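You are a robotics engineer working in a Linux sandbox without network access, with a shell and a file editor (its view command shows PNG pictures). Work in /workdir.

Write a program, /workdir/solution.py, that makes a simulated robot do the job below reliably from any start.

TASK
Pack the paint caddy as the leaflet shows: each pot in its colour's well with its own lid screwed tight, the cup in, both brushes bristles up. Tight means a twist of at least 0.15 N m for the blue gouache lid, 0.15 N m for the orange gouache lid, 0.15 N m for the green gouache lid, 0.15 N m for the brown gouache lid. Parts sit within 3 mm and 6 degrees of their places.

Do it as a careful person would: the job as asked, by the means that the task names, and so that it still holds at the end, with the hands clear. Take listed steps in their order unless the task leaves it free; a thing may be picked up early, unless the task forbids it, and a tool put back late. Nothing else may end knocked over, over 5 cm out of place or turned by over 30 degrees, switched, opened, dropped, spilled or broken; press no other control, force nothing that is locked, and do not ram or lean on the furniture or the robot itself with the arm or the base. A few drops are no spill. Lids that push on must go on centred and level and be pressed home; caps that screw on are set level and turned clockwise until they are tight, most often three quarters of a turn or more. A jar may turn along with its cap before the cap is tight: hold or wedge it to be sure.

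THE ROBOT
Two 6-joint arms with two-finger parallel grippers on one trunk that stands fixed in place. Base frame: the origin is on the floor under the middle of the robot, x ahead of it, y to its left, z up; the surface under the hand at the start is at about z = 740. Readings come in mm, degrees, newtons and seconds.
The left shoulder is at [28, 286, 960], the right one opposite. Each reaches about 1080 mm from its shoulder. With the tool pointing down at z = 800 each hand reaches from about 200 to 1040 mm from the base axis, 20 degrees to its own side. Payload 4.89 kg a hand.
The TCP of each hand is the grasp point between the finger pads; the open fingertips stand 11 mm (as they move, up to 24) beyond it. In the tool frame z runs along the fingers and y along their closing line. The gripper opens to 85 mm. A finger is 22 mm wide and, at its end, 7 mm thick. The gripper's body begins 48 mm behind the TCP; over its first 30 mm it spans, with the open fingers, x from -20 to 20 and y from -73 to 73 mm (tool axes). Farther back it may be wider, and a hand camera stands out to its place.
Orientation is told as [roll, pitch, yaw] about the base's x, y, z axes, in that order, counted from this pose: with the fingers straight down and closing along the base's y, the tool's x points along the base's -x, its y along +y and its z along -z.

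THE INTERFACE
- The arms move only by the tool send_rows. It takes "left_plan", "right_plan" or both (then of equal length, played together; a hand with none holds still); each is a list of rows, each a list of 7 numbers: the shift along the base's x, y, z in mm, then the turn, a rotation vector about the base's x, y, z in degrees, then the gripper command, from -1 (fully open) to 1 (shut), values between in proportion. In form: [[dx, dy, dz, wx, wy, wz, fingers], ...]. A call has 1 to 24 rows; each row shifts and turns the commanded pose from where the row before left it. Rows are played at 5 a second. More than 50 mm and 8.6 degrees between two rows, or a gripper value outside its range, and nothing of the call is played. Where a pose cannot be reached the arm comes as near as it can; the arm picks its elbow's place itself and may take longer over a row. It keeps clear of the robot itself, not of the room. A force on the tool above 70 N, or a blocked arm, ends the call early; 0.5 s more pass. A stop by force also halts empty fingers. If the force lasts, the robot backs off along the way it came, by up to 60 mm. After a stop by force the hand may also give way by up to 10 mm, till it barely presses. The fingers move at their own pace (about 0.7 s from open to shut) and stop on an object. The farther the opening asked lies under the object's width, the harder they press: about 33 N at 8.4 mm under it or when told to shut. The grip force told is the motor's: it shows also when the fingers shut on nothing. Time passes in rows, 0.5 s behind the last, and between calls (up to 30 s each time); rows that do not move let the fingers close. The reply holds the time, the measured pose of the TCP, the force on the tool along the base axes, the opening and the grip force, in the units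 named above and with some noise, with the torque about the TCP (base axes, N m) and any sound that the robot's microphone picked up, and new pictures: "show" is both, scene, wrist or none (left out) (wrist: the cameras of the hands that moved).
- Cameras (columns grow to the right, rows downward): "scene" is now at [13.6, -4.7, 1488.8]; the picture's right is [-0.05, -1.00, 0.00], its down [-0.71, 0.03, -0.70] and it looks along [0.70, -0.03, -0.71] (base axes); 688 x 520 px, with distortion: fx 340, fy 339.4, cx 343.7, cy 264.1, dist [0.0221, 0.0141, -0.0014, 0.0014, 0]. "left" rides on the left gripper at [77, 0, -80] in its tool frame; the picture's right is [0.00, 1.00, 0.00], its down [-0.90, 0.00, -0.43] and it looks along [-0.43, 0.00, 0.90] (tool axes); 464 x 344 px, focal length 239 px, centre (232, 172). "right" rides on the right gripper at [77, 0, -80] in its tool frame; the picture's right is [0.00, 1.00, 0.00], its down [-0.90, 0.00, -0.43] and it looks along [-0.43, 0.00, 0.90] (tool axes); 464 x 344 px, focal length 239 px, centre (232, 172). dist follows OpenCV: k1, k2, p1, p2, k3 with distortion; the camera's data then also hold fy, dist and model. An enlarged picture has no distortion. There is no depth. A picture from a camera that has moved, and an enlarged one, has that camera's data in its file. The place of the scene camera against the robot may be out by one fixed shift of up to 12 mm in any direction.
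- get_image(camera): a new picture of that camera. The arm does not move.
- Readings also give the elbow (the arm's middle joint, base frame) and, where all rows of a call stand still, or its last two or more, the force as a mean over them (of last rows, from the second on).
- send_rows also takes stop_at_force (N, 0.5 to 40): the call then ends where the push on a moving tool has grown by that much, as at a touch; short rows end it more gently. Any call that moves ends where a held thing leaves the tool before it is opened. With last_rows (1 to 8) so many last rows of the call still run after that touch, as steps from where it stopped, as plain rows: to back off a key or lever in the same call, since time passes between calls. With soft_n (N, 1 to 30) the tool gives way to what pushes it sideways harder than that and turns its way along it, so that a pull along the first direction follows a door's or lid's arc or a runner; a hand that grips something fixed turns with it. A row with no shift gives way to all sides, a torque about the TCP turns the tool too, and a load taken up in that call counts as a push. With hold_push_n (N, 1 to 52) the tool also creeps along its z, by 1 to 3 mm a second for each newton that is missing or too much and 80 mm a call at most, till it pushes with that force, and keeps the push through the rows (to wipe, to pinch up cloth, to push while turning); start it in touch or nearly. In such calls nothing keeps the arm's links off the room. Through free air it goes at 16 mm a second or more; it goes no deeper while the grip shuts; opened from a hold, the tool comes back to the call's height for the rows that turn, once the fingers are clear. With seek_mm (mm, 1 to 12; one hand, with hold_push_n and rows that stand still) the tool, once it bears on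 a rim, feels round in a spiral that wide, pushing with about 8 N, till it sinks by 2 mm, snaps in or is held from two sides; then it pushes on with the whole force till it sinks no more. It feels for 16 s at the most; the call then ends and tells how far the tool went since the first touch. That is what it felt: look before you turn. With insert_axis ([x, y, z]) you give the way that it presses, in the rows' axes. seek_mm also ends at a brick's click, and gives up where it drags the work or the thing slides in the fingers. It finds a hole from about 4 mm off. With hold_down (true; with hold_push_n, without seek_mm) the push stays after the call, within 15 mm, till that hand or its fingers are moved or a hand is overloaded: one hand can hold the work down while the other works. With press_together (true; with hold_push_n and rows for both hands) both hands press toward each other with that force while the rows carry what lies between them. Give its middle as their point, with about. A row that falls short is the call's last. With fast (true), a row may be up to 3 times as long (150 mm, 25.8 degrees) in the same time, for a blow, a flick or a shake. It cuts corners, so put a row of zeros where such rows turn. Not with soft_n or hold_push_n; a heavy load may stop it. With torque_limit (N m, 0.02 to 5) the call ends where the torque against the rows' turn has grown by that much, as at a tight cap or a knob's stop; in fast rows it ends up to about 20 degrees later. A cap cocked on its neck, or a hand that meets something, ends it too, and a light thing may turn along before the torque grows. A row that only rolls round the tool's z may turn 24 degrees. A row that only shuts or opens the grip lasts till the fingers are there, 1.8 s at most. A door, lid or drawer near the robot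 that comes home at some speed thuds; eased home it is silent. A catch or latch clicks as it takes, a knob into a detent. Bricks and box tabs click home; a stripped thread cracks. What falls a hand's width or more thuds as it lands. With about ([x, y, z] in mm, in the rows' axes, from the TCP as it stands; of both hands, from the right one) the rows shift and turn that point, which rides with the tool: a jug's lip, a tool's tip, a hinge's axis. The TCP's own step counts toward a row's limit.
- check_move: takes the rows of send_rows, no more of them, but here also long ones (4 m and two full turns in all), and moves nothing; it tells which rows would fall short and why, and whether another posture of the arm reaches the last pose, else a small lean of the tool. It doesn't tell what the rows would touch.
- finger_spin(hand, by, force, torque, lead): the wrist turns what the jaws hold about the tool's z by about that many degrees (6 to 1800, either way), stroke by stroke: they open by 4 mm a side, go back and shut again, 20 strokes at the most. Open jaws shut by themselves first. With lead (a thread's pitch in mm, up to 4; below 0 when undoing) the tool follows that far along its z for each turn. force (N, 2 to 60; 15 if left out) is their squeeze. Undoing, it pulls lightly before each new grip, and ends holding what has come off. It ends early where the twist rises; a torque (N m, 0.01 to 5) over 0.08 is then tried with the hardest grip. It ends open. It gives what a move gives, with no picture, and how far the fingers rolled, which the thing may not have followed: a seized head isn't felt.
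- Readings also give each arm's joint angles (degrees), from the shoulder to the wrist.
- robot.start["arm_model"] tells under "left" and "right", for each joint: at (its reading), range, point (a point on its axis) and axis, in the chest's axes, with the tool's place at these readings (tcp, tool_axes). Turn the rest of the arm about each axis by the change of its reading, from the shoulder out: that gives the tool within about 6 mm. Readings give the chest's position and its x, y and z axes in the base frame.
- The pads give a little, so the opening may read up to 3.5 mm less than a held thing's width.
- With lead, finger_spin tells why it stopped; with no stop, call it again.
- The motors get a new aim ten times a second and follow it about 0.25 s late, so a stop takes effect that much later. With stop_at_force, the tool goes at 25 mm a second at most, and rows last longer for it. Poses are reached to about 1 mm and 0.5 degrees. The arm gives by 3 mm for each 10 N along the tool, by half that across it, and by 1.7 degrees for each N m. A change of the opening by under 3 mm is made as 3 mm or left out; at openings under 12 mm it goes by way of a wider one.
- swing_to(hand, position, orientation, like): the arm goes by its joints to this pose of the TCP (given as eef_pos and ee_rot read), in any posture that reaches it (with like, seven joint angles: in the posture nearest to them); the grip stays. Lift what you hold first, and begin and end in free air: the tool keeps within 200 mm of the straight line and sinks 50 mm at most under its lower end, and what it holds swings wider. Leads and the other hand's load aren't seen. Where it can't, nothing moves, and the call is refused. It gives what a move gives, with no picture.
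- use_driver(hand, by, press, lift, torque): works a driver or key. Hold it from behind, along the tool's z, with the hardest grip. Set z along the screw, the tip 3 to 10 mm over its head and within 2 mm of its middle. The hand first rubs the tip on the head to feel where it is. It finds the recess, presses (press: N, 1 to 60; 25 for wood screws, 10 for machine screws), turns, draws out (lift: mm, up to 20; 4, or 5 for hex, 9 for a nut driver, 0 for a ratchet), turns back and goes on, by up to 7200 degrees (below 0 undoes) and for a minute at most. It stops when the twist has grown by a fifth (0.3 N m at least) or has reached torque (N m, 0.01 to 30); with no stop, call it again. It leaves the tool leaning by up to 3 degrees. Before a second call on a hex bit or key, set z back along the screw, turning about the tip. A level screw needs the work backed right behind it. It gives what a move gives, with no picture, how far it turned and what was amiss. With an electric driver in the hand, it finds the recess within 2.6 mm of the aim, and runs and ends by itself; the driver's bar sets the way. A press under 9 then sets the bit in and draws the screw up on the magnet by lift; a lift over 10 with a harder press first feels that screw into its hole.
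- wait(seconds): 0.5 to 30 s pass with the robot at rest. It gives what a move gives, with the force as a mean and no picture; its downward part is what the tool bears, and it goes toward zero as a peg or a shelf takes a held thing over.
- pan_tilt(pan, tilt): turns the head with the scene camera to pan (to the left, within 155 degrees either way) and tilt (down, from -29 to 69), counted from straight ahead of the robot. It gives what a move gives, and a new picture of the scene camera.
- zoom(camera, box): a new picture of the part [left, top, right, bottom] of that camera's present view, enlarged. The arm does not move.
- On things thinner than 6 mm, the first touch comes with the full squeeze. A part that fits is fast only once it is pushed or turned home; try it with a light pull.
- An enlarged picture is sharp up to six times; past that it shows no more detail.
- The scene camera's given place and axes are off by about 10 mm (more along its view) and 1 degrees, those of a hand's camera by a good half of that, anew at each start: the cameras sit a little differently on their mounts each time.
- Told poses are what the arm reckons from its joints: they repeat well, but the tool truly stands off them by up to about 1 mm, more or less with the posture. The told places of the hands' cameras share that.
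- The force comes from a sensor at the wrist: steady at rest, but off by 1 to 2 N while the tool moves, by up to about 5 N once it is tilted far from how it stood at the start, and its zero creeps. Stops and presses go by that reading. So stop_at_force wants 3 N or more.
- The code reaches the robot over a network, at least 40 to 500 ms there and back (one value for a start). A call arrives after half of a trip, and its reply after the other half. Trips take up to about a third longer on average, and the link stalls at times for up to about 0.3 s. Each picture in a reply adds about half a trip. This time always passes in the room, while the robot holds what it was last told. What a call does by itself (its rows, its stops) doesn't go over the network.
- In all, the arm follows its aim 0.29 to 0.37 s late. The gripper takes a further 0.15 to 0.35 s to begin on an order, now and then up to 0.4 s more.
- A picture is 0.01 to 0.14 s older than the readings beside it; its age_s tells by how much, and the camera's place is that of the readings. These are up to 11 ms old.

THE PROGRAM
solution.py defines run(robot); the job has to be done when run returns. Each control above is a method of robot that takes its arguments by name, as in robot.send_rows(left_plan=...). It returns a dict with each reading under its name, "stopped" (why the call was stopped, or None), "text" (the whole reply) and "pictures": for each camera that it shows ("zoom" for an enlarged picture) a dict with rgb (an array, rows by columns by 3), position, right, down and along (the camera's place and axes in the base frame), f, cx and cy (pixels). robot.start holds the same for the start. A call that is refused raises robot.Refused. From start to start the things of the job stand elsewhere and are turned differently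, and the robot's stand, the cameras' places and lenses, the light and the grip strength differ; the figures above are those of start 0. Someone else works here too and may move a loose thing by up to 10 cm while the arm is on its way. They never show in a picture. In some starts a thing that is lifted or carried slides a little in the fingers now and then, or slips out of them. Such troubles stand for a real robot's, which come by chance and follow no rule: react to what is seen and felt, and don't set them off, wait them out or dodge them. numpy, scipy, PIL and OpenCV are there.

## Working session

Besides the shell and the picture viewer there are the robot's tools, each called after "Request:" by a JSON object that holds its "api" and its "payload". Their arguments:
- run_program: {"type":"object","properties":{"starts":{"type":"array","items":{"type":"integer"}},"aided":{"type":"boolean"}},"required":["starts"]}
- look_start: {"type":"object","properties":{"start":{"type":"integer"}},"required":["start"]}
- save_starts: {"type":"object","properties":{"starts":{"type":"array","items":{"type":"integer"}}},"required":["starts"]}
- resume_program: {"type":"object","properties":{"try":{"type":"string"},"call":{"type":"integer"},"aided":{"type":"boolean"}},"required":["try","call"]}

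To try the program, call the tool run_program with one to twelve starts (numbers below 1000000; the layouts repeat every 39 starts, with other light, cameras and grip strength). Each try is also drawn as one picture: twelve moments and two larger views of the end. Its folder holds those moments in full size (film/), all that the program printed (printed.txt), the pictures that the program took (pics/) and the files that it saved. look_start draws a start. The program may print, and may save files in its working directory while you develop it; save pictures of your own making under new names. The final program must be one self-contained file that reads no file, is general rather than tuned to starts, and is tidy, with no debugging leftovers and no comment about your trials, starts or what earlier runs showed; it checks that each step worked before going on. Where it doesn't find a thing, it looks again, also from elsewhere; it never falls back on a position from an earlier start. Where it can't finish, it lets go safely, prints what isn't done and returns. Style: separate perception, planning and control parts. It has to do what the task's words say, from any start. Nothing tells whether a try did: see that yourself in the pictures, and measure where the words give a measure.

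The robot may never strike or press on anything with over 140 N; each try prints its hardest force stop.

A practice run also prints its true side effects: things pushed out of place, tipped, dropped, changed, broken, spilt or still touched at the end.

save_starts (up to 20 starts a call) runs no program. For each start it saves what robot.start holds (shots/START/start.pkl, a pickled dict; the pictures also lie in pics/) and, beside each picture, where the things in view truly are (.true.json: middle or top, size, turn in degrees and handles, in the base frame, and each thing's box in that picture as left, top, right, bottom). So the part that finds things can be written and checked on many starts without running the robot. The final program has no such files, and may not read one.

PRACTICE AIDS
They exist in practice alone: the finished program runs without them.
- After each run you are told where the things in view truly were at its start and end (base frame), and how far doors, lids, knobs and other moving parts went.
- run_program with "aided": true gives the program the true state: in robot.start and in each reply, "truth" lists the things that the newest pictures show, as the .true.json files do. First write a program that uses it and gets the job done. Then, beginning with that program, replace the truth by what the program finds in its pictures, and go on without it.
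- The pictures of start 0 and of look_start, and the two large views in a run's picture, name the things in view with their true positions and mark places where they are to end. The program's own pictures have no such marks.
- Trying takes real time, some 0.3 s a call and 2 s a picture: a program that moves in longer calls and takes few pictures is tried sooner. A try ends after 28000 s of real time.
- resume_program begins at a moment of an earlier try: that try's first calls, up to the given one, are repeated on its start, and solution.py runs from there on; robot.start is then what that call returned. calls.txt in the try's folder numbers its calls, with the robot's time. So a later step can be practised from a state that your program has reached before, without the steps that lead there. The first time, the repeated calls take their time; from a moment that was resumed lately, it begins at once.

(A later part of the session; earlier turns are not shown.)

```bash
cd /workdir/dev; cat e_job.py
```

```text
# ======================================================================================
# The job
# ======================================================================================

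STEPS = ([c + " pot" for c in COLOURS], [c + " lid" for c in COLOURS], ["cup"], ["thick brush", "thin brush"])
SOCKET_DEPTH = {"pot": 14.5, "cup": 14.5, "lid": 5.5, "brush": 30.0}
HEAD_AIMS = ((-8.0, 44.0), (0.0, 48.0), (-16.0, 40.0))
MOST_FAILURES = 8

# A lid is run down in a grip and tightened with the fingertips on its top, where they can push hard enough
# to keep the pot from turning in its well. Each pair is a push (N) and the torque (N m) that ends the turn.
RUN_DOWN = (10.0, 0.1)
TIGHTENING = ((27.0, 0.28), (27.0, 0.28), (30.0, 0.27), (30.0, 0.25), (30.0, 0.23), (30.0, 0.22))
MOST_TURN = 800.0


class Job:
    def __init__(self, robot):
        self.world, self.eyes = World(), Eyes(robot)
        readings = dict(robot.start)
        self.arms = {side: Arm(robot, readings, side, self.world) for side in ("left", "right")}
        self.planners = {side: arm.planner for side, arm in self.arms.items()}
        self.sight = Sight(self.eyes, self.world)
        # A fit that breaks down on an odd picture counts as a failed step, too.
        self.mishaps = (Trouble, robot.Refused, ArithmeticError, LookupError, ValueError, cv2.error)
        self.done, self.doubted, self.twists = set(), [], {}
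        self.failures = dict.fromkeys(PARTS, 0)

    def use(self, side):
        """That arm, with the other one out of its way."""
        self.arms["left" if side == "right" else "right"].park()
        return self.arms[side]

    def park(self):
        for arm in self.arms.values():
            arm.park()

    # ---- getting to know the scene

    def prepare(self):
        self.park()
        for aim in HEAD_AIMS:
            self.eyes.aim_head(*aim)
            if self.sight.find_caddy() is not None:
                break
        else:
            raise Trouble("the caddy is not in sight")
        self.sight.measure_furniture()
        self.calibrate()
        self.sight.measure_furniture()

    def calibrate(self):
        """Finds how the three cameras sit, by showing each of them the caddy's rings."""
        world = self.world
        for _ in range(3):
            sightings, middle = [self.sight.find_caddy()], world.caddy[:3, 3] + CADDY_SIZE[2] * UP
            for side, arm in self.arms.items():
                views = []
                for yaw, distance, lean in ((-70, 250.0, 0), (0, 290.0, 20), (70, 250.0, 0)):
                    frame = arm.planner.viewpoint(middle, distance, yaw, lean)
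                    if frame is not None:
                        self.use(side).travel(frame, FULL_OPENING)
                        views.append(self.eyes.whole(side, arm.state))
                self.eyes.cameras[side].balance(views)
                sightings += [ring_sighting(view, world.caddy) for view in views]
            self.park()
            sightings = [s for s in sightings + [ring_sighting(self.sight.caddy_view(world.caddy), world.caddy)] if s]
            names = [s.view.camera.name for s in sightings]
            if all(names.count(name) >= 2 for name in self.eyes.cameras):
                caddy = calibrate(sightings, world.caddy)
                if max(np.std(s.misses(caddy)) for s in sightings) < 2.0:
                    world.caddy = caddy
                    return
            for camera in self.eyes.cameras.values():
                camera.error = np.eye(4)
        raise Trouble("the cameras could not be calibrated on the caddy")

    def locate(self, name):
        """Brings the model up to date from the head. A part that was lost or rests oddly is looked at from all sides."""
        world, sight = self.world, self.sight
        self.park()
        sight.follow_caddy()
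        known = world.things.get(name)
        sight.review([n for n in PARTS if not world.is_placed(n)])
        thing = world.things.get(name)
        if thing and (thing is known and world.is_placed(name) or thing.is_plain and name not in world.unaccounted):
            return
        world.things.pop(name, None)
        hints = [spot for spot in (thing and thing.centre, world.unaccounted.get(name)) if spot is not None]
        for point in search_points(world, hints):
            seen = self.look_round(name, point)
            if seen is not None and flat_distance(seen.centre, point) > 60.0:
                seen = self.look_round(name, seen.centre)
            if seen is not None:
                world.things[name] = seen
                world.unaccounted.pop(name, None)
                return
        sight.phantoms.clear()
        if thing is None:
            self.failures[name] += 2
            raise Trouble("the %s is nowhere to be seen" % name)
        world.things[name] = thing

    def look_round(self, name, point):
        """The part as the head and a hand, from two more sides, show it near that point; or None."""
        point = np.array([*point[:2], TABLE_Z + 25.0])
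        self.park()
        views = [self.eyes.close_up("scene", cube(point, [130.0, 130.0, 30.0]))]
        for side, frame in viewpoints(self.planners, point):
            with suppress(Trouble):
                self.use(side).travel(frame, FULL_OPENING)
                views.append(self.eyes.whole(side, self.arms[side].state))
        return self.sight.examine(views, name, point) if len(views) > 1 else None

    def confirm(self, thing):
        """Whether the head's camera or a hand's shows the thing at that pose."""
        if self.sight.is_at(thing):
            return True
        for side, planner in self.planners.items():
            frame = planner.viewpoint(thing.centre, 220.0, 0.0, 10.0, spread=90)
            if frame is not None:
                self.use(side).travel(frame, FULL_OPENING)
                if self.sight.is_at(thing, self.arms[side]):
                    return True
        return False

    # ---- moving one part

    def fetch(self, name, plan):
        """Takes the part in a hand, for the move that `plan` gives; gives the arm and that move."""
        world = self.world
        for _ in range(4):
            thing = world.things[name]
            move = plan(self.planners, world, thing)
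            if move is None:
                raise Blocked("no grasp on the " + name)
            arm = self.use(move.side)
            arm.travel(backed(move.grasp, APPROACH), move.opening)
            sighted = self.sight.closer_look(arm, thing)
            if sighted is None:
                self.doubt(thing)
            seen = world.things[name] = sighted or thing
            grasp = following(move.grasp, thing, seen)
            grasp = shifted(grasp, max(min(seen.lowest, world.level_at(seen.centre)) + 1.2
                                       - lowest_point(grasp, 2 * seen.shape.radius), 0.0) * UP)
            if is_near(seen, thing) and angle_between(seen.axis, thing.axis) < 7.0 and arm.planner.taking(seen, grasp):
                try:
                    arm.pick(seen, grasp, move.opening)
                except Trouble:
                    self.sight.phantoms += [] if sighted else [thing]
                    self.lose(name, seen.centre)
                    raise
                del world.things[name]
                return arm, move
        raise Trouble("the %s could not be lined up with the fingers" % name)

    def lose(self, name, spot):
        """Takes a part out of the model, and notes where to search for it first."""
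        self.world.unaccounted[name] = spot
        self.done.discard(name)
        return self.world.things.pop(name, None)

    def doubt(self, thing):
        """Has the thing searched for anew, unless a search has already led back here."""
        if not any(is_near(thing, other) for other in self.doubted):
            self.doubted.append(thing)
            self.lose(thing.name, thing.centre)
            raise Trouble("the %s may not be where it seemed to be" % thing.name)

    def hover(self, arm, goal):
        """Carries the held thing to above the goal, and measures there how it sits in the fingers."""
        for _ in range(3):
            placing = arm.planner.placing(arm.load, goal) or arm.planner.placing(arm.load, goal, 0.6)
            if placing is None:
                raise Trouble("the %s can't be set down as it is held" % goal.name)
            arm.travel(shifted(placing[1], HOVER * UP))
            if not arm.holds(goal.shape):
                raise Trouble("the %s slipped out" % goal.name)
            view = self.eyes.whole(arm.side, arm.state)
            seen = self.sight.held(view, arm.pose, arm.load) or arm.load.moved(arm.pose)
            arm.load = seen.moved(np.linalg.inv(arm.pose))
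            if angle_between(seen.axis, goal.axis) < 5.0:
                return view
        raise Trouble("the %s keeps slipping" % goal.name)

    def release(self, arm, thing):
        arm.let_go(2 * thing.shape.radius + 10.0)
        self.world.things[thing.name] = thing
        self.world.unaccounted.pop(thing.name, None)
        arm.withdraw()

    def put_aside(self, arm, goal):
        self.hover(arm, goal)
        arm.lower(following(arm.pose, arm.load.moved(arm.pose), goal), 18.0)
        arm.unload()
        self.release(arm, goal)

    def put_in(self, arm, name):
        world, caddy_checked = self.world, False
        set_on = lambda t: Thing(name, t.centre + LID_TRAVEL * UP * (t.shape is LID), UP)
        for count in range(4):
            socket = self.sight.socket(self.hover(arm, set_on(world.place(name))), name)
            if socket is None and not caddy_checked:
                arm.park()
                self.sight.follow_caddy()
                caddy_checked = True
                continue
            frame = following(arm.pose, arm.load.moved(arm.pose), set_on(socket or world.place(name)))
            depth = SOCKET_DEPTH[arm.load.shape.kind]
            if arm.insert(frame, depth, feel_round=count >= 2):
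                break
            arm.nudge((depth + 10.0) * UP, step=8.0)
        else:
            raise Trouble("the %s does not go in" % name)
        placed = set_on(world.place(name))
        self.release(arm, placed)
        if not self.sight.is_at(placed, arm):
            self.park()
            self.sight.follow_caddy()
            if not self.confirm(world.things[name]):
                self.lose(name, placed.centre)
                raise Trouble("the %s did not stay in its place" % name)

    # ---- screwing a lid

    def screw(self, name):
        """Turns a lid that sits on its pot until it is tight."""
        world, opening = self.world, 2 * LID.radius + 12.0
        lid = world.things[name]
        options = [(plan, side) for side, p in self.planners.items() for plan in [p.stroke(lid, opening)] if plan]
        if not options:
            raise Trouble("no hand can turn the " + name)
        near = lambda side: np.linalg.norm(self.arms[side].pose[:3, 3] - lid.centre) < 200.0
        (_, spin, lean, sweep), side = min(options, key=lambda o: o[0][0] - 5.0 * near(o[1]))
        arm = self.use(side)
        arm.travel(backed(gripping(lid, spin, lean, 0.0), APPROACH), opening)
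        seen = self.sight.is_at(lid, arm)
        if seen is None:
            self.doubt(lid)
        lid = Thing(name, [*((seen or lid).centre[:2] + lid.centre[:2]) / 2, world.place(name).centre[2] + LID_TRAVEL], UP)
        try:
            self.run_down(arm, lid, spin, lean, sweep, opening)
            twist = next((torque for push, torque in TIGHTENING
                          if self.tighten(arm, name, spin, lean, lid.centre, push, torque)), None)
        except Trouble:
            arm.unload()
            arm.let_go(opening)
            self.lose(name, lid.centre)
            raise
        finally:
            arm.withdraw()
        world.things[name] = world.place(name)
        if twist is None:
            raise Trouble("the %s does not get tight" % name)
        self.twists[name] = twist

    def run_down(self, arm, lid, spin, lean, sweep, opening):
        """Turns the lid stroke by stroke until it starts to bind."""
        grip = lambda at: gripping(lid, at, lean, -1.0)
        if not arm.reach_for(grip(spin)):
            raise Trouble("the fingers met something on their way to the " + lid.name)
        total, stopped = 0.0, False
        while not stopped and total < MOST_TURN:
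            if not arm.close_on(LID) or arm.opening < 2 * LID.radius - 3.0:
                raise Trouble("the fingers missed the " + lid.name)
            turned, stopped = arm.twist(lid.centre, sweep, *RUN_DOWN, 8.0)
            if stopped and "torque" not in stopped:
                raise Trouble("the turn was cut short: " + stopped)
            total += turned
            arm.unload()
            arm.let_go(opening)
            arm.move([grip(at) for at in np.linspace(spin - turned, spin, 30)])

    def tighten(self, arm, name, spin, lean, centre, push, torque):
        """One short turn with the fingertips pressed on the lid's top; true where it ends at that torque."""
        top = np.array([*centre[:2], self.world.place(name).centre[2] + LID.half])
        frame = pressing(top, spin, lean)
        arm.nudge((frame[2, 3] + 10.0 - arm.pose[2, 3]) * UP, step=10.0)
        arm.set_fingers(PRESS_OPENING)
        if abs(arm.lower(frame, 10.0)) > 3.0:
            raise Trouble("the %s is not down on its pot" % name)
        _, stopped = arm.twist(top, 36.0, push, torque, 3.0)
        arm.unload()
        return "torque" in stopped

    # ---- the whole job

    def pack(self, name):
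        self.locate(name)
        for _ in range(5):
            if self.world.is_placed(name):
                if PARTS[name][0] is LID:
                    self.screw(name)
                self.done.add(name)
                return
            arm, move = self.fetch(name, plan_move)
            if flat_distance(move.goal.centre, self.world.place(name).centre) > 1.0:
                self.put_aside(arm, move.goal)
            else:
                self.put_in(arm, name)
        raise Trouble("the %s could not be brought to its place" % name)

    def move_aside(self, name):
        arm, move = self.fetch(name, plan_aside)
        self.done.discard(name)
        self.put_aside(arm, move.goal)

    def make_room(self, name):
        """Moves aside what hinders this part most. Where that was already packed, the part itself is cleared away too."""
        self.doubt(self.world.things[name])
        for other in self.world.in_the_way(name) or self.world.neighbours(name):
            with suppress(Blocked):
                was_placed = self.world.is_placed(other)
                self.move_aside(other)
                if was_placed:
                    self.move_aside(name)
                return

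    def free_hand(self, arm):
        """Sets down what the hand still holds, on a free spot if it can, and opens the fingers."""
        if arm.load is None:
            return
        thing = arm.load.moved(arm.pose)
        self.lose(thing.name, thing.centre)
        goals = chain(() if thing.shape.kind == "brush" else rests(self.world, thing, True), rests(self.world, thing, False))
        goal = next((g for g in goals if arm.planner.placing(arm.load, g)), None) if arm.holds(thing.shape) else None
        try:
            if goal is not None:
                self.put_aside(arm, goal)
                self.lose(thing.name, goal.centre)
                return
        except self.mishaps as mishap:
            print("Trouble:", mishap)
        if arm.load is not None and arm.holds(thing.shape):
            arm.nudge((TABLE_Z - lowest_point(arm.pose, arm.opening, arm.load)) * UP, step=5.0, stop_at_force=5.0)
            arm.let_go(2 * thing.shape.radius + 10.0)
            arm.withdraw()
        arm.load = None
        arm.rest(2.0)

    def attempt(self, step, *arguments):
        """Runs a step; where it fails, the hands are freed. Gives the mishap, or None."""
        try:
            step(*arguments)
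            return None
        except self.mishaps as mishap:
            print("Trouble:", mishap)
            for arm in self.arms.values():
                with suppress(*self.mishaps):
                    self.free_hand(arm)
            return mishap

    def is_due(self, name):
        shape, colour = PARTS[name]
        return (name not in self.done and self.failures[name] < MOST_FAILURES
                and (shape is not LID or colour + " pot" in self.done))

    def inspect(self):
        """Looks at all that is packed; what is not in its place is to be done anew."""
        self.park()
        self.sight.follow_caddy()
        for name in sorted(self.done):
            covered = PARTS[name][0] is POT and PARTS[name][1] + " lid" in self.done
            if not covered and not self.confirm(self.world.place(name)):
                self.failures[name] += 1
                self.lose(name, self.world.place(name).centre)
            self.park()

    def run(self):
        if any(self.attempt(self.prepare) is None for _ in range(3)):
            while any(map(self.is_due, PARTS)):
                for step in STEPS:
                    while any(map(self.is_due, step)):
                        name = min(filter(self.is_due, step), key=lambda n: self.failures[n] // 2)
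                        mishap = self.attempt(self.pack, name)
                        self.failures[name] += mishap is not None
                        if isinstance(mishap, Blocked):
                            self.attempt(self.make_room, name)
                self.attempt(self.inspect)
        self.attempt(self.park)
        self.report()

    def report(self):
        missing = [name for name in PARTS if name not in self.done]
        print("Not done: " + ", ".join(missing) if missing else "The caddy is packed.")
        print("Twists (N m):", ", ".join("%s %.2f" % pair for pair in self.twists.items() if pair[0] in self.done))


def run(robot):
    Job(robot).run()
```

```bash
cd /workdir/dev; cat c4_sight.py c3_bench.py
```

```text
# ======================================================================================
# Perception: keeping the model up to date
# ======================================================================================

SURE_SCORE = {"pot": 0.3, "lid": 0.36, "cup": 0.52, "brush": 0.36}


def around(thing, margin):
    return np.vstack([thing.surface(8) + margin * step for step in np.vstack([np.eye(3), -np.eye(3)])])


class Sight:
    """Looks for things with the cameras and writes what it finds into the world."""

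    def __init__(self, eyes, world):
        self.eyes, self.world = eyes, world
        self.phantoms = []

    def tiles(self):
        """Two enlarged pictures that cover the bench between them."""
        near, far = max(self.world.front_edge, 400.0), min(self.world.leaflet_foot[0] + 140.0, 1250.0)
        return [self.eyes.close_up("scene", cube([(near + far) / 2, y, TABLE_Z], [(far - near) / 2, 310.0, 0.0]))
                for y in (190.0, -380.0)]

    def caddy_view(self, caddy):
        return self.eyes.close_up("scene", apply(caddy, cube([0, 0, 25.0], [140.0, 95.0, 25.0])))

    def find_caddy(self):
        """Sights the caddy from the head; gives the sighting, or None."""
        tiles = self.tiles()
        self.eyes.cameras["scene"].balance(tiles)
        caddy, match = search_caddy(tiles, (420.0, -550.0), (1100.0, 400.0), np.arange(-180, 180, 3))
        sighting = ring_sighting(self.caddy_view(caddy), caddy) if match > 0.1 else None
        if sighting is not None:
            frame_of = lambda v: level_frame(*(caddy[:2, 3] + v[:2]), yaw_of(caddy) + v[2])
            self.world.caddy = frame_of(least_squares(lambda v: sighting.misses(frame_of(v)), np.full(3, 1e-3)).x)
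        return sighting

    def follow_caddy(self):
        """Checks from the head that the caddy is where it was, and finds it anew if it isn't."""
        world, old = self.world, self.world.caddy
        seen = track_caddy(self.caddy_view(old), world, old[:3, 3])
        if seen is not None:
            world.caddy = level_frame(*seen[:2, 3], yaw_of(seen))
        elif self.find_caddy() is None:
            return
        carried = world.caddy @ np.linalg.inv(old)
        for name, thing in world.things.items():
            if flat_distance(thing.centre, world.place(name, old).centre) < 3.0:
                world.things[name] = thing.moved(carried)

    def measure_furniture(self):
        measure_bench(self.eyes.cameras["scene"].whole, self.world)
        self.world.boards = find_boards(self.tiles(), self.world)

    def review(self, names):
        """Checks from the head that these parts are where they were, and searches for those that are not."""
        world, tiles = self.world, self.tiles()

        def stays(thing):
            tile = min(tiles, key=lambda v: np.abs(v.project(thing.centre) / v.size - 0.5).max())
            score, seen = refine([tile], thing, at_rest(thing), world)
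            return score > 0.8 * LEAST_SCORE[thing.shape.kind] and flat_distance(seen.centre, thing.centre) < 4.0

        doubtful = {n: world.things.get(n) for n in names if n not in world.things or not stays(world.things[n])}
        self.survey(list(doubtful), tiles)
        world.things.update({n: thing for n, thing in doubtful.items() if thing and n not in world.things})

    def survey(self, names, tiles):
        """Looks over the whole bench for these parts."""
        world, close_ups, found = self.world, [], []
        for name in names:
            world.things.pop(name, None)
        for name in names:
            spots = []
            for tile in tiles:
                for point in (tile.on_level(p, TABLE_Z + 25.0) for p in paint_spots(tile, PARTS[name][1], world)):
                    spots += [point] if all(flat_distance(point, s) > 12.0 for s in spots) else []
            for point in spots:
                room = cube(point, [58.0, 58.0, 25.0])
                view = next((v for v in close_ups if v.inside(v.project(room)).all()), None)
                if view is None:
                    view = self.eyes.close_up("scene", cube(point, [70.0, 70.0, 30.0]))
                    close_ups.append(view)
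                found.append(best_fit(view, guesses(view, name, view.project(point), world), world))
        self.enter(found)

    def enter(self, found):
        world = self.world
        real = [(score, t) for score, t in found if t is not None and not any(is_near(t, p) for p in self.phantoms)]
        world.things.update({name: t.settled() for name, t in pick_out(real, world).items()})
        if not world.rack:
            on_rack = [t for t in world.things.values() if t.shape.kind == "brush" and t.tilt > 85.0
                       and abs(t.lowest - TABLE_Z - BOARD_SIZE[2] - RAIL_SIZE[2]) < 3.0]
            world.rack = [box for brush in on_rack for box in rack_under(brush)]

    def examine(self, views, name, point):
        """The part as pictures from several sides show it near that point, or None."""
        world = self.world
        found = [free_fit(views, name, cloud, world) for cloud in paint_clouds(views, name, point, world)]
        place = world.place(name)
        if place.shape is LID and flat_distance(place.centre, point) < 130.0:
            lid = free_fit(views, name, place.centre, world)[1]
            if caps(lid, world.place(lid.colour + " pot")):
                found.append((np.median([fit_near(view, lid, world)[0] for view in views]), lid))
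        found = [pair for pair in found if not any(is_near(pair[1], phantom) for phantom in self.phantoms)]
        thing = pick_out(found, world).get(name)
        if thing is None:
            return None
        thing = thing.settled()
        floor = world.caddy[2, 3] + WELL_FLOOR
        levels = [TABLE_Z] + [b.top for b in world.supports(thing.shape) if b.edge_distance(thing.centre) < 5.0]
        level = min(levels + [floor] * (len(levels) > 1), key=lambda z: abs(z - thing.lowest))
        return thing.resting_on(level) if abs(level - thing.lowest) < 2.5 else thing

    def closer_look(self, arm, thing):
        """The thing as the hand's camera shows it at or near where it is believed to be, or None."""
        world, sure = self.world, SURE_SCORE[thing.shape.kind]
        view = self.eyes.close_up(arm.side, around(thing, 14.0), arm.state)
        guess = slide(view, thing, 8.0)[1]
        found = [refine([view], guess, at_rest(guess, 0.03), world)]
        if thing.is_plain:
            rivals = candidates(view, thing.name, world)
        else:
            stays = lambda t: np.concatenate([(t.centre - thing.centre) / 0.5, at_rest(thing, 0.02)(t)])
            rivals, found = found, [refine([view], thing, stays, world)]
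        score, seen = max(rivals + [(s + 0.1 * (s > sure), t) for s, t in found], key=lambda pair: pair[0])
        if score < sure or abs(seen.tilt - thing.tilt) > 8.0 or head_lead(view, seen, world) < -0.2:
            return None
        return seen.settled()

    def is_at(self, thing, arm=None):
        """The thing as a picture shows it standing at about that place, or None."""
        view = (self.eyes.close_up(arm.side, around(thing, 14.0), arm.state) if arm
                else self.eyes.close_up("scene", around(thing, 40.0)))
        score, seen = fit_near(view, thing, self.world)
        return seen if score > (CAPPED_SCORE if thing.shape is LID else 0.8 * SURE_SCORE[thing.shape.kind]) else None

    def held(self, view, tool, load):
        """The held thing as the hand's camera shows it, or None. It may have slid down or swung in the fingers."""
        expected, pivot = load.moved(tool), tool[:3, 3] + 13.0 * tool[:3, 2]
        if load.shape.kind == "brush" and expected.tilt > 45.0:  # from above, its height and slant don't show
            return None
        sideways, drops = unit(cross(tool[:3, 1], UP)), np.arange(-3.0, 3.1, 1.5)[:, None] * UP
        slips, rarity = [], 4.0 if load.shape.kind == "brush" else 1.0  # a brush's small swings hardly show
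        for swing, side, drop in product(range(-42, 43, 6), range(-15, 16, 3), range(-14, 36, 7)):
            guess = expected.moved(shifted(turned_about(np.eye(4), pivot, swing * tool[:3, 1]), side * sideways - drop * UP))
            fit = fit_at(view, guess, view.project(guess.centre + drops) - view.project(guess.centre))
            doubt = 0.03 * np.sqrt(abs(side) + rarity * abs(swing)) + 0.002 * abs(drop)
            slips.append((fit.max() - doubt / 2, doubt, Thing(guess.name, guess.centre + drops[np.argmax(fit)], guess.axis)))
        slips.sort(key=lambda slip: -slip[0])
        slid = next(slip for slip in slips if slip[1] < 0.05)
        fits = [(doubt, *refine([view], guess, in_fingers(guess, tool), self.world, (2.2, 1.5, 1.2)))
                for _, doubt, guess in [(0.0, 0.0, expected), slid] + slips[:6]]
        _, score, seen = max(fits, key=lambda fit: fit[1] - fit[0])
        return seen if score > SURE_SCORE[seen.shape.kind] else None

    def socket(self, view, name):
        """The part's place in the caddy as this picture shows it, or None."""
        world = self.world
        caddy = track_caddy(view, world, world.place(name).centre)
        if caddy is None:
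            return None
        place = world.place(name, caddy)
        if place.shape is LID:
            well = world.place(place.colour + " pot", caddy)
            prior = lambda t: np.concatenate([(t.centre - well.centre) / [0.25, 0.25, 0.15], (t.axis - UP) * 300.0])
            score, pot = refine([view], well, prior, world, reaches=(1.8, 1.2))
            place.centre += (pot.centre - well.centre) * (score > 0.15)
        return place


# ======================================================================================
# Perception: the bench
# ======================================================================================

BENCH_LOWER, BENCH_UPPER = np.array([250.0, -900.0]), np.array([1500.0, 650.0])
TABLE_RIM = 18.0


def measure_bench(view, world):
    """Sets where the table's free top ends: at its front edge, at the leaflet and at the walls."""
    top = TopView(BENCH_LOWER, BENCH_UPPER, 4.0)
    table = ndimage.binary_closing(top.lay([view], TABLE_Z, lambda v: v.paint("table")) > 0.5)
    labels, _ = ndimage.label(ndimage.binary_opening(table, iterations=3))
    areas = np.where(labels > 0, np.bincount(labels.ravel())[labels], 0)
    main, patches = areas == areas.max(), areas * top.cell ** 2 > 2500.0
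    x, y = top.grid[..., 0], top.grid[..., 1]
    aside = np.abs(y[0] - world.caddy[1, 3])
    world.front_edge = float(np.median(np.where(main, x, np.inf).min(0)[aside < 400.0]))
    depths = np.where(patches, x, 0.0).max(0)
    foot = max(float(np.percentile(depths[aside < 130.0], 70)) - 6.0, world.caddy[0, 3] + 100.0)
    paper = top.lay([view], TABLE_Z, lambda v: v.paint("white")) - table
    cover = ndimage.uniform_filter1d(paper[np.abs(x[:, 0] - foot - 25.0) < 12.0].mean(0), int(LEAFLET_WIDTH / top.cell))
    world.leaflet_foot = np.array([foot, y[0, np.argmax(np.where(aside < 200.0, cover, -1.0))]])
    world.far_wall = max(float(np.percentile(depths, 85)) - 5.0, foot)
    rows = (x[:, 0] > world.front_edge + 40.0) & (x[:, 0] < foot)
    world.right_wall = float(np.percentile(np.where(patches, y, BENCH_UPPER[1]).min(1)[rows], 40)) - TABLE_RIM


def find_boards(views, world):
    """The two wooden boards beside the caddy."""
    top = TopView([world.front_edge, world.right_wall], [world.far_wall, BENCH_UPPER[1]], 2.0)
    level = TABLE_Z + BOARD_SIZE[2]
    bright = np.median(np.concatenate([v.tone[..., 0][v.paint("wood") > 0.9] for v in views]))
    wood = top.lay(views, level, lambda v: v.paint("wood") * ramp(v.tone[..., 0] / bright, 0.7, 0.82))
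    table = top.lay(views, level, lambda v: v.paint("table"))
    points = np.dstack([top.grid, np.full(wood.shape, level)])
    evidence = (wood - table) * (Box(world.caddy, CADDY_SIZE).distance(points) > 8.0)
    reach = np.stack(np.meshgrid(*[np.arange(-110, 111) * top.cell] * 2, [1.0], indexing="ij"), -1)[:, :, 0]
    boards = []
    for side in (1.0, -1.0):
        best = (0.25, None)
        for yaw in np.arange(-8.0, 8.1, 1.0):
            depth = outside_distance(np.abs(reach @ turn([0, 0, yaw]))[..., :2] - np.array(BOARD_SIZE[:2]) / 2)
            kernel = (np.clip(-depth, -1.0, 1.0) * (np.abs(depth) < 20.0)).astype(np.float32)
            kernel /= np.abs(kernel).sum()
            fit = cv2.filter2D(evidence.astype(np.float32), -1, kernel, borderType=cv2.BORDER_CONSTANT)
            fit *= side * (top.grid[..., 1] - world.caddy[1, 3]) > 120.0
            row, column = np.unravel_index(np.argmax(fit), fit.shape)
            if fit[row, column] > best[0]:
                best = (fit[row, column], Box(level_frame(*top.point(row, column), yaw), BOARD_SIZE))
        boards += [best[1]] if best[1] else []
    return boards


def rack_under(brush):
    """The rails and stops that carry a brush which lies on the rack."""
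    yaw = np.degrees(np.arctan2(brush.axis[1], brush.axis[0]))
    spots = [brush.centre + offset * brush.axis for offset in RAIL_OFFSETS]
    frames = [level_frame(*spot[:2], yaw, TABLE_Z + BOARD_SIZE[2]) for spot in spots]
    return [Box(frame, size) for frame in frames for size in (RAIL_SIZE, STOP_SIZE)]
```

```bash
cd /workdir/dev; cat b_model.py c0b_paint.py
```

```text
# ======================================================================================
# Model of the things
# ======================================================================================

TABLE_Z = 740.0
BOARD_SIZE = (320.0, 270.0, 12.0)
RAIL_SIZE, STOP_SIZE, RAIL_OFFSETS = (8.0, 62.0, 10.0), (8.0, 24.0, 16.0), (-33.0, 27.0)
LEAFLET_WIDTH, LEAFLET_SLOPE = 420.0, 0.35
COLOURS = ("brown", "blue", "orange", "green")

# The caddy's frame: origin under its middle, x along its front row of wells, y to the back row.
CADDY_SIZE = (244.0, 160.0, 20.3)
WELL_FLOOR, PLAY = 6.0, 0.6
RING_RADII = (23.5, 29.7)
WELLS = {"blue": (-78.0, -39.0), "orange": (0.0, -39.0), "green": (78.0, -39.0),
         "brown": (-78.0, 39.0), "cup": (0.0, 39.0)}
BLOCK_MIDDLE, BLOCK_SIZE = (80.5, 39.0), (75.0, 38.0, 36.0)
HOLES = {"thick brush": (60.0, 39.0), "thin brush": (100.0, 39.0)}


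class Shape:
    """A solid of revolution; the profile of its painted part is (radius, height from its middle) pairs."""

    def __init__(self, kind, radius, half, profile):
        self.kind, self.radius, self.half, self.profile = kind, radius, half, np.array(profile, float)


POT = Shape("pot", 21.0, 25.0, [(19.2, -25.0), (21.0, -22.0), (20.9, 13.0), (18.5, 25.0)])
LID = Shape("lid", 23.0, 6.5, [(22.7, -6.5), (22.8, 5.1), (21.3, 6.3)])
CUP = Shape("cup", 22.0, 23.0, [(20.3, -23.3), (22.0, -20.5), (22.1, 23.0)])
THICK_BRUSH = Shape("brush", 8.0, 58.0, [(6.6, -57.6), (7.4, -56.0), (8.0, 22.0)])
THIN_BRUSH = Shape("brush", 6.0, 58.0, [(4.9, -57.6), (5.5, -56.0), (6.0, 22.0)])
LID_SINK, LID_TRAVEL = 3.0, 4.0

PARTS = {**{c + " pot": (POT, c) for c in COLOURS}, **{c + " lid": (LID, c) for c in COLOURS},
         "cup": (CUP, "white"), "thick brush": (THICK_BRUSH, "red"), "thin brush": (THIN_BRUSH, "yellow")}


class Thing:
    """A part at a pose; its axis points to its mouth, top or bristles."""

    def __init__(self, name, centre, axis):
        self.name, self.centre, self.axis = name, np.array(centre, float), unit(axis)
        self.shape, self.colour = PARTS[name]

    def moved(self, frame):
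        return Thing(self.name, apply(frame, self.centre), frame[:3, :3] @ self.axis)

    @property
    def tilt(self):
        return angle_between(self.axis, UP)

    @property
    def is_plain(self):
        """Whether it rests as such a part mostly does: a brush lying, anything else upright."""
        return abs(self.tilt - 90.0 * (self.shape.kind == "brush")) < 3.0

    @property
    def lowest(self):
        sine = np.hypot(self.axis[0], self.axis[1])
        return float(self.centre[2] - self.shape.half * abs(self.axis[2]) - self.shape.radius * sine)

    def resting_on(self, level):
        return Thing(self.name, self.centre + (level - self.lowest) * UP, self.axis)

    @property
    def axes(self):
        """A rotation whose z is the axis and whose x is level."""
        return np.column_stack([*across(self.axis), self.axis])

    def settled(self):
        """The thing with its axis made plumb or level where it nearly is."""
        if abs(self.axis[2]) > 0.997:
            return Thing(self.name, self.centre, UP * self.axis[2])
        return Thing(self.name, self.centre, self.axis * [1, 1, abs(self.axis[2]) > 0.05])

    def circle(self, radius, height, count):
        first, second = across(self.axis)
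        angles = np.linspace(0.0, 2 * np.pi, count, endpoint=False)[:, None]
        return self.centre + height * self.axis + radius * (np.cos(angles) * first + np.sin(angles) * second)

    def surface(self, count=12):
        heights = np.linspace(-self.shape.half, self.shape.half, int(self.shape.half / 12) + 2)
        return np.vstack([self.circle(self.shape.radius, h, count) for h in heights])

    def distance(self, points):
        offset = points - self.centre
        along = offset @ self.axis
        radial = np.sqrt(np.maximum((offset ** 2).sum(-1) - along ** 2, 0.0)) - self.shape.radius
        return outside_distance(np.stack([radial, np.abs(along) - self.shape.half], -1))


def is_near(thing, other):
    return thing.name == other.name and np.linalg.norm(thing.centre - other.centre) < 7.0


def caps(lid, pot):
    """Whether a lid lies on a pot's mouth."""
    return lid.shape is LID and pot.shape is POT and np.linalg.norm(lid.centre - pot.centre - POT.half * pot.axis) < 13.0


class Box:
    """An upright box that stands on the origin of its frame."""

    def __init__(self, frame, size):
        self.frame, self.size = frame, np.array(size, float)
        self.top = float(frame[2, 3] + size[2])

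    def local(self, points):
        return (np.asarray(points, float) - self.frame[:3, 3]) @ self.frame[:3, :3]

    def distance(self, points):
        return outside_distance(np.abs(self.local(points) - [0, 0, self.size[2] / 2]) - self.size / 2)

    def edge_distance(self, points):
        """Level distance from the outline; below zero inside it."""
        return outside_distance(np.abs(self.local(points)[..., :2]) - self.size[:2] / 2)

    def depth(self, points):
        """How far the deepest of the points lies within the box's top and sides."""
        return float(np.minimum(self.top - points[:, 2], -self.edge_distance(points)).max())

    def outward(self, point):
        """The level direction that leads away from the box's nearest edge."""
        return unit([self.edge_distance(point + step) - self.edge_distance(point - step) for step in np.eye(3)])


def outside_distance(excess):
    return np.linalg.norm(np.maximum(excess, 0.0), axis=-1) + np.minimum(excess.max(-1), 0.0)


def level_frame(x, y, yaw, z=TABLE_Z):
    return pose(turn([0, 0, yaw]), [x, y, z])


def yaw_of(frame):
    return float(np.degrees(np.arctan2(frame[1, 0], frame[0, 0])))


class World:
    """What is known of the table: the parts, the caddy, the boards, the leaflet and the walls.

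    `unaccounted` has, for each part that is lost from sight, the spot where it was last."""

    def __init__(self):
        self.things, self.caddy, self.boards, self.rack = {}, None, [], []
        self.far_wall, self.right_wall, self.front_edge = np.inf, -np.inf, -np.inf
        self.leaflet_foot = np.array([np.inf, 0.0])
        self.unaccounted = {}

    def place(self, name, caddy=None):
        """The part as it is to sit in the caddy."""
        shape, colour = PARTS[name]
        spot = HOLES[name] if shape.kind == "brush" else WELLS["cup" if shape is CUP else colour]
        height = WELL_FLOOR + (2 * POT.half - LID_SINK if shape is LID else shape.half)
        return Thing(name, apply(self.caddy if caddy is None else caddy, [*spot, height]), UP)

    def seats(self, name):
        """Every way in which the part can sit in the caddy: its own place first."""
        place = self.place(name)
        if place.shape is LID:
            spots = [self.place(c + " lid").centre + LID_TRAVEL * UP for c in COLOURS if self.is_placed(c + " pot")]
        else:
            spots = [] if place.shape.kind == "brush" else [apply(self.caddy, [*w, place.centre[2] - self.caddy[2, 3]])
                                                            for w in WELLS.values()]
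        return [place] + [Thing(name, spot, UP) for spot in spots]

    def is_placed(self, name):
        """Whether the part is known to sit in its place; a lid need not be screwed down."""
        thing, place = self.things.get(name), self.place(name)
        return (thing is not None and flat_distance(thing.centre, place.centre) < 4.0 and thing.tilt < 6.0
                and -3.5 < thing.centre[2] - place.centre[2] < 3.5 + LID_TRAVEL * (thing.shape is LID))

    def in_the_way(self, name):
        """The loose parts that lie in or over this one's place."""
        column = np.vstack([self.place(name).surface() + rise * UP for rise in (0.0, 20.0, 40.0)])
        column = np.vstack([column, (column + self.place(name).centre) / 2])
        return [n for n, t in self.things.items() if n != name and not self.is_placed(n) and t.distance(column).min() < 1.0]

    def neighbours(self, name):
        """The parts near this one that can be moved out of its way: loose ones first, and the nearest first."""
        own, place = self.things[name].surface(), self.place(name).surface()
        gaps = {}
        for other, thing in self.things.items():
            if not self.is_placed(other):
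                gaps[other] = thing.distance(np.vstack([own, place])).min()
            elif thing.shape is not LID and not any(caps(t, thing) for t in self.things.values()):
                gaps[other] = thing.distance(own).min() + 25.0
        return sorted((other for other, gap in gaps.items() if other != name and gap < 60.0), key=gaps.get)

    def boxes(self):
        block = self.caddy @ level_frame(*BLOCK_MIDDLE, 0.0, 0.0)
        return self.boards + self.rack + [Box(self.caddy, CADDY_SIZE), Box(block, BLOCK_SIZE)]

    def supports(self, shape):
        """What a part of that shape may rest on, besides the table."""
        caddy, high = Box(self.caddy, CADDY_SIZE), BOARD_SIZE[2] + RAIL_SIZE[2]
        if shape.kind != "brush":
            return self.boards + [caddy]
        if not self.rack:
            return [Box(b.frame, [*BOARD_SIZE[:2], high]) for b in self.boards] + [caddy]
        middle = np.mean([b.frame[:3, 3] for b in self.rack], axis=0)
        return self.boards + [Box(level_frame(*middle[:2], yaw_of(self.rack[0].frame)), [40.0, 110.0, high]), caddy]

    def level_at(self, point, inset=0.0):
        return max([TABLE_Z] + [b.top for b in self.supports(POT) if b.edge_distance(point) < -inset])

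    def on_bench(self, points):
        """Whether points, as seen from the robot, lie over the table and not behind the leaflet."""
        x, y, foot = points[..., 0], points[..., 1], self.leaflet_foot
        hidden = (x > foot[0]) & (np.abs(y * foot[0] - foot[1] * x) < x * LEAFLET_WIDTH / 2)
        return (self.front_edge < x) & (x < self.far_wall) & (self.right_wall < y) & (y < 650.0) & ~hidden

    def clearance(self, points, radii, ignore=(), above=-np.inf):
        """Least gap between the balls and all solids whose top is higher than `above`."""
        x, y, z = points.T
        leaflet = np.column_stack([0.94 * (self.leaflet_foot[0] + LEAFLET_SLOPE * (z - TABLE_Z) - x),
                                   np.abs(y - self.leaflet_foot[1]) - LEAFLET_WIDTH / 2 - 8.0])
        gap = np.min([self.far_wall - x, y - self.right_wall, outside_distance(leaflet)], axis=0)
        if above < TABLE_Z:
            gap = np.minimum(gap, z - TABLE_Z)
        least = float((gap - radii).min())
        low = z - radii < TABLE_Z + 160.0
        if not low.any():
            return least
        points, radii = points[low], radii[low]
        lower, upper = points.min(0) - 130.0, points.max(0) + 130.0
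        solids = [b for b in self.boxes() if b.top > above]
        perhaps = {n: self.place(n) for n in HOLES if n in self.unaccounted}
        solids += [t for n, t in {**perhaps, **self.things}.items()
                   if n not in ignore and np.all(t.centre > lower) and np.all(t.centre < upper)]
        return min([least] + [float((solid.distance(points) - radii).min()) for solid in solids])


def ramp(values, low, high):
    return np.clip((values - low) / (high - low), 0.0, 1.0)


TABLE_COLOUR = np.array([0.865, 1.0, 0.82])
BRIGHTEST_TABLE = 0.58


def unclipped(rgb):
    """Makes up for a red or blue channel that has run into its top, which would turn orange yellow and blue cyan."""
    green = rgb[..., 1:2]
    missing = np.maximum(green + 0.5 * (green - rgb[..., ::-1]) - rgb, 0.0)
    return rgb + missing * ramp(rgb, 0.95, 0.985)


def dimming(rgb):
    """The factor that brings an overexposed picture down to the usual brightness, judged by the table's top."""
    table = rgb[..., 1][paint_map(rgb, "table") > 0.9]
    return min(BRIGHTEST_TABLE / float(np.median(table)), 1.0) if len(table) > 0.03 * rgb[..., 1].size else 1.0


def paint_map(rgb, name):
    """How much each pixel (white-balanced, 0 to 1) looks like that paint or material, from 0 to 1."""
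    hue, saturation, value = cv2.split(cv2.cvtColor(rgb, cv2.COLOR_RGB2HSV))
    chroma = saturation * value
    hues = lambda low, high, soft: ramp(np.abs(wrap(hue - (low + high) / 2)), (high - low) / 2 + soft, (high - low) / 2)
    rules = {
        "blue": lambda: hues(198, 235, 10) * ramp(saturation, 0.15, 0.3),
        "green": lambda: hues(92, 140, 15) * ramp(saturation, 0.33, 0.43),
        "orange": lambda: hues(14, 41, 4) * ramp(chroma, 0.44, 0.52) * ramp(saturation, 0.52, 0.62),
        "shaded orange": lambda: np.maximum(rules["orange"](), hues(10, 28, 4) * ramp(saturation, 0.66, 0.76)),
        "brown": lambda: hues(12, 26, 4) * ramp(saturation, 0.2, 0.35) * ramp(chroma, 0.52, 0.44),
        "red": lambda: np.maximum(hues(-8, 9, 4) * ramp(saturation, 0.2, 0.35),
                                  hues(0, 13, 3) * ramp(saturation, 0.8, 0.86)),
        "yellow": lambda: np.maximum(hues(46, 64, 3) * ramp(saturation, 0.42, 0.55),
                                     hues(35, 50, 3) * ramp(saturation, 0.78, 0.86) * ramp(value, 0.9, 0.8)),
        "white": lambda: np.maximum(ramp(saturation, 0.13, 0.08),
                                    hues(0, 52, 12) * ramp(saturation, 0.34 - 0.12 * value, 0.26 - 0.12 * value)),
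        "blue ring": lambda: rules["blue"](),
        "green ring": lambda: hues(88, 140, 15) * ramp(saturation, 0.22, 0.32),
        "orange ring": lambda: hues(24, 44, 5) * ramp(chroma, 0.38, 0.5),
        "brown ring": lambda: hues(12, 31, 5) * ramp(saturation, 0.3, 0.42) * ramp(value, 0.8, 0.68),
        "wood": lambda: hues(32, 58, 8) * ramp(saturation, 0.08, 0.16) * ramp(saturation, 0.68, 0.56),
        "table": lambda: hues(62, 160, 10) * ramp(saturation, 0.07, 0.11) * ramp(saturation, 0.42, 0.34)
        * ramp(value, 0.1, 0.2),
    }
    return rules[name]()
```

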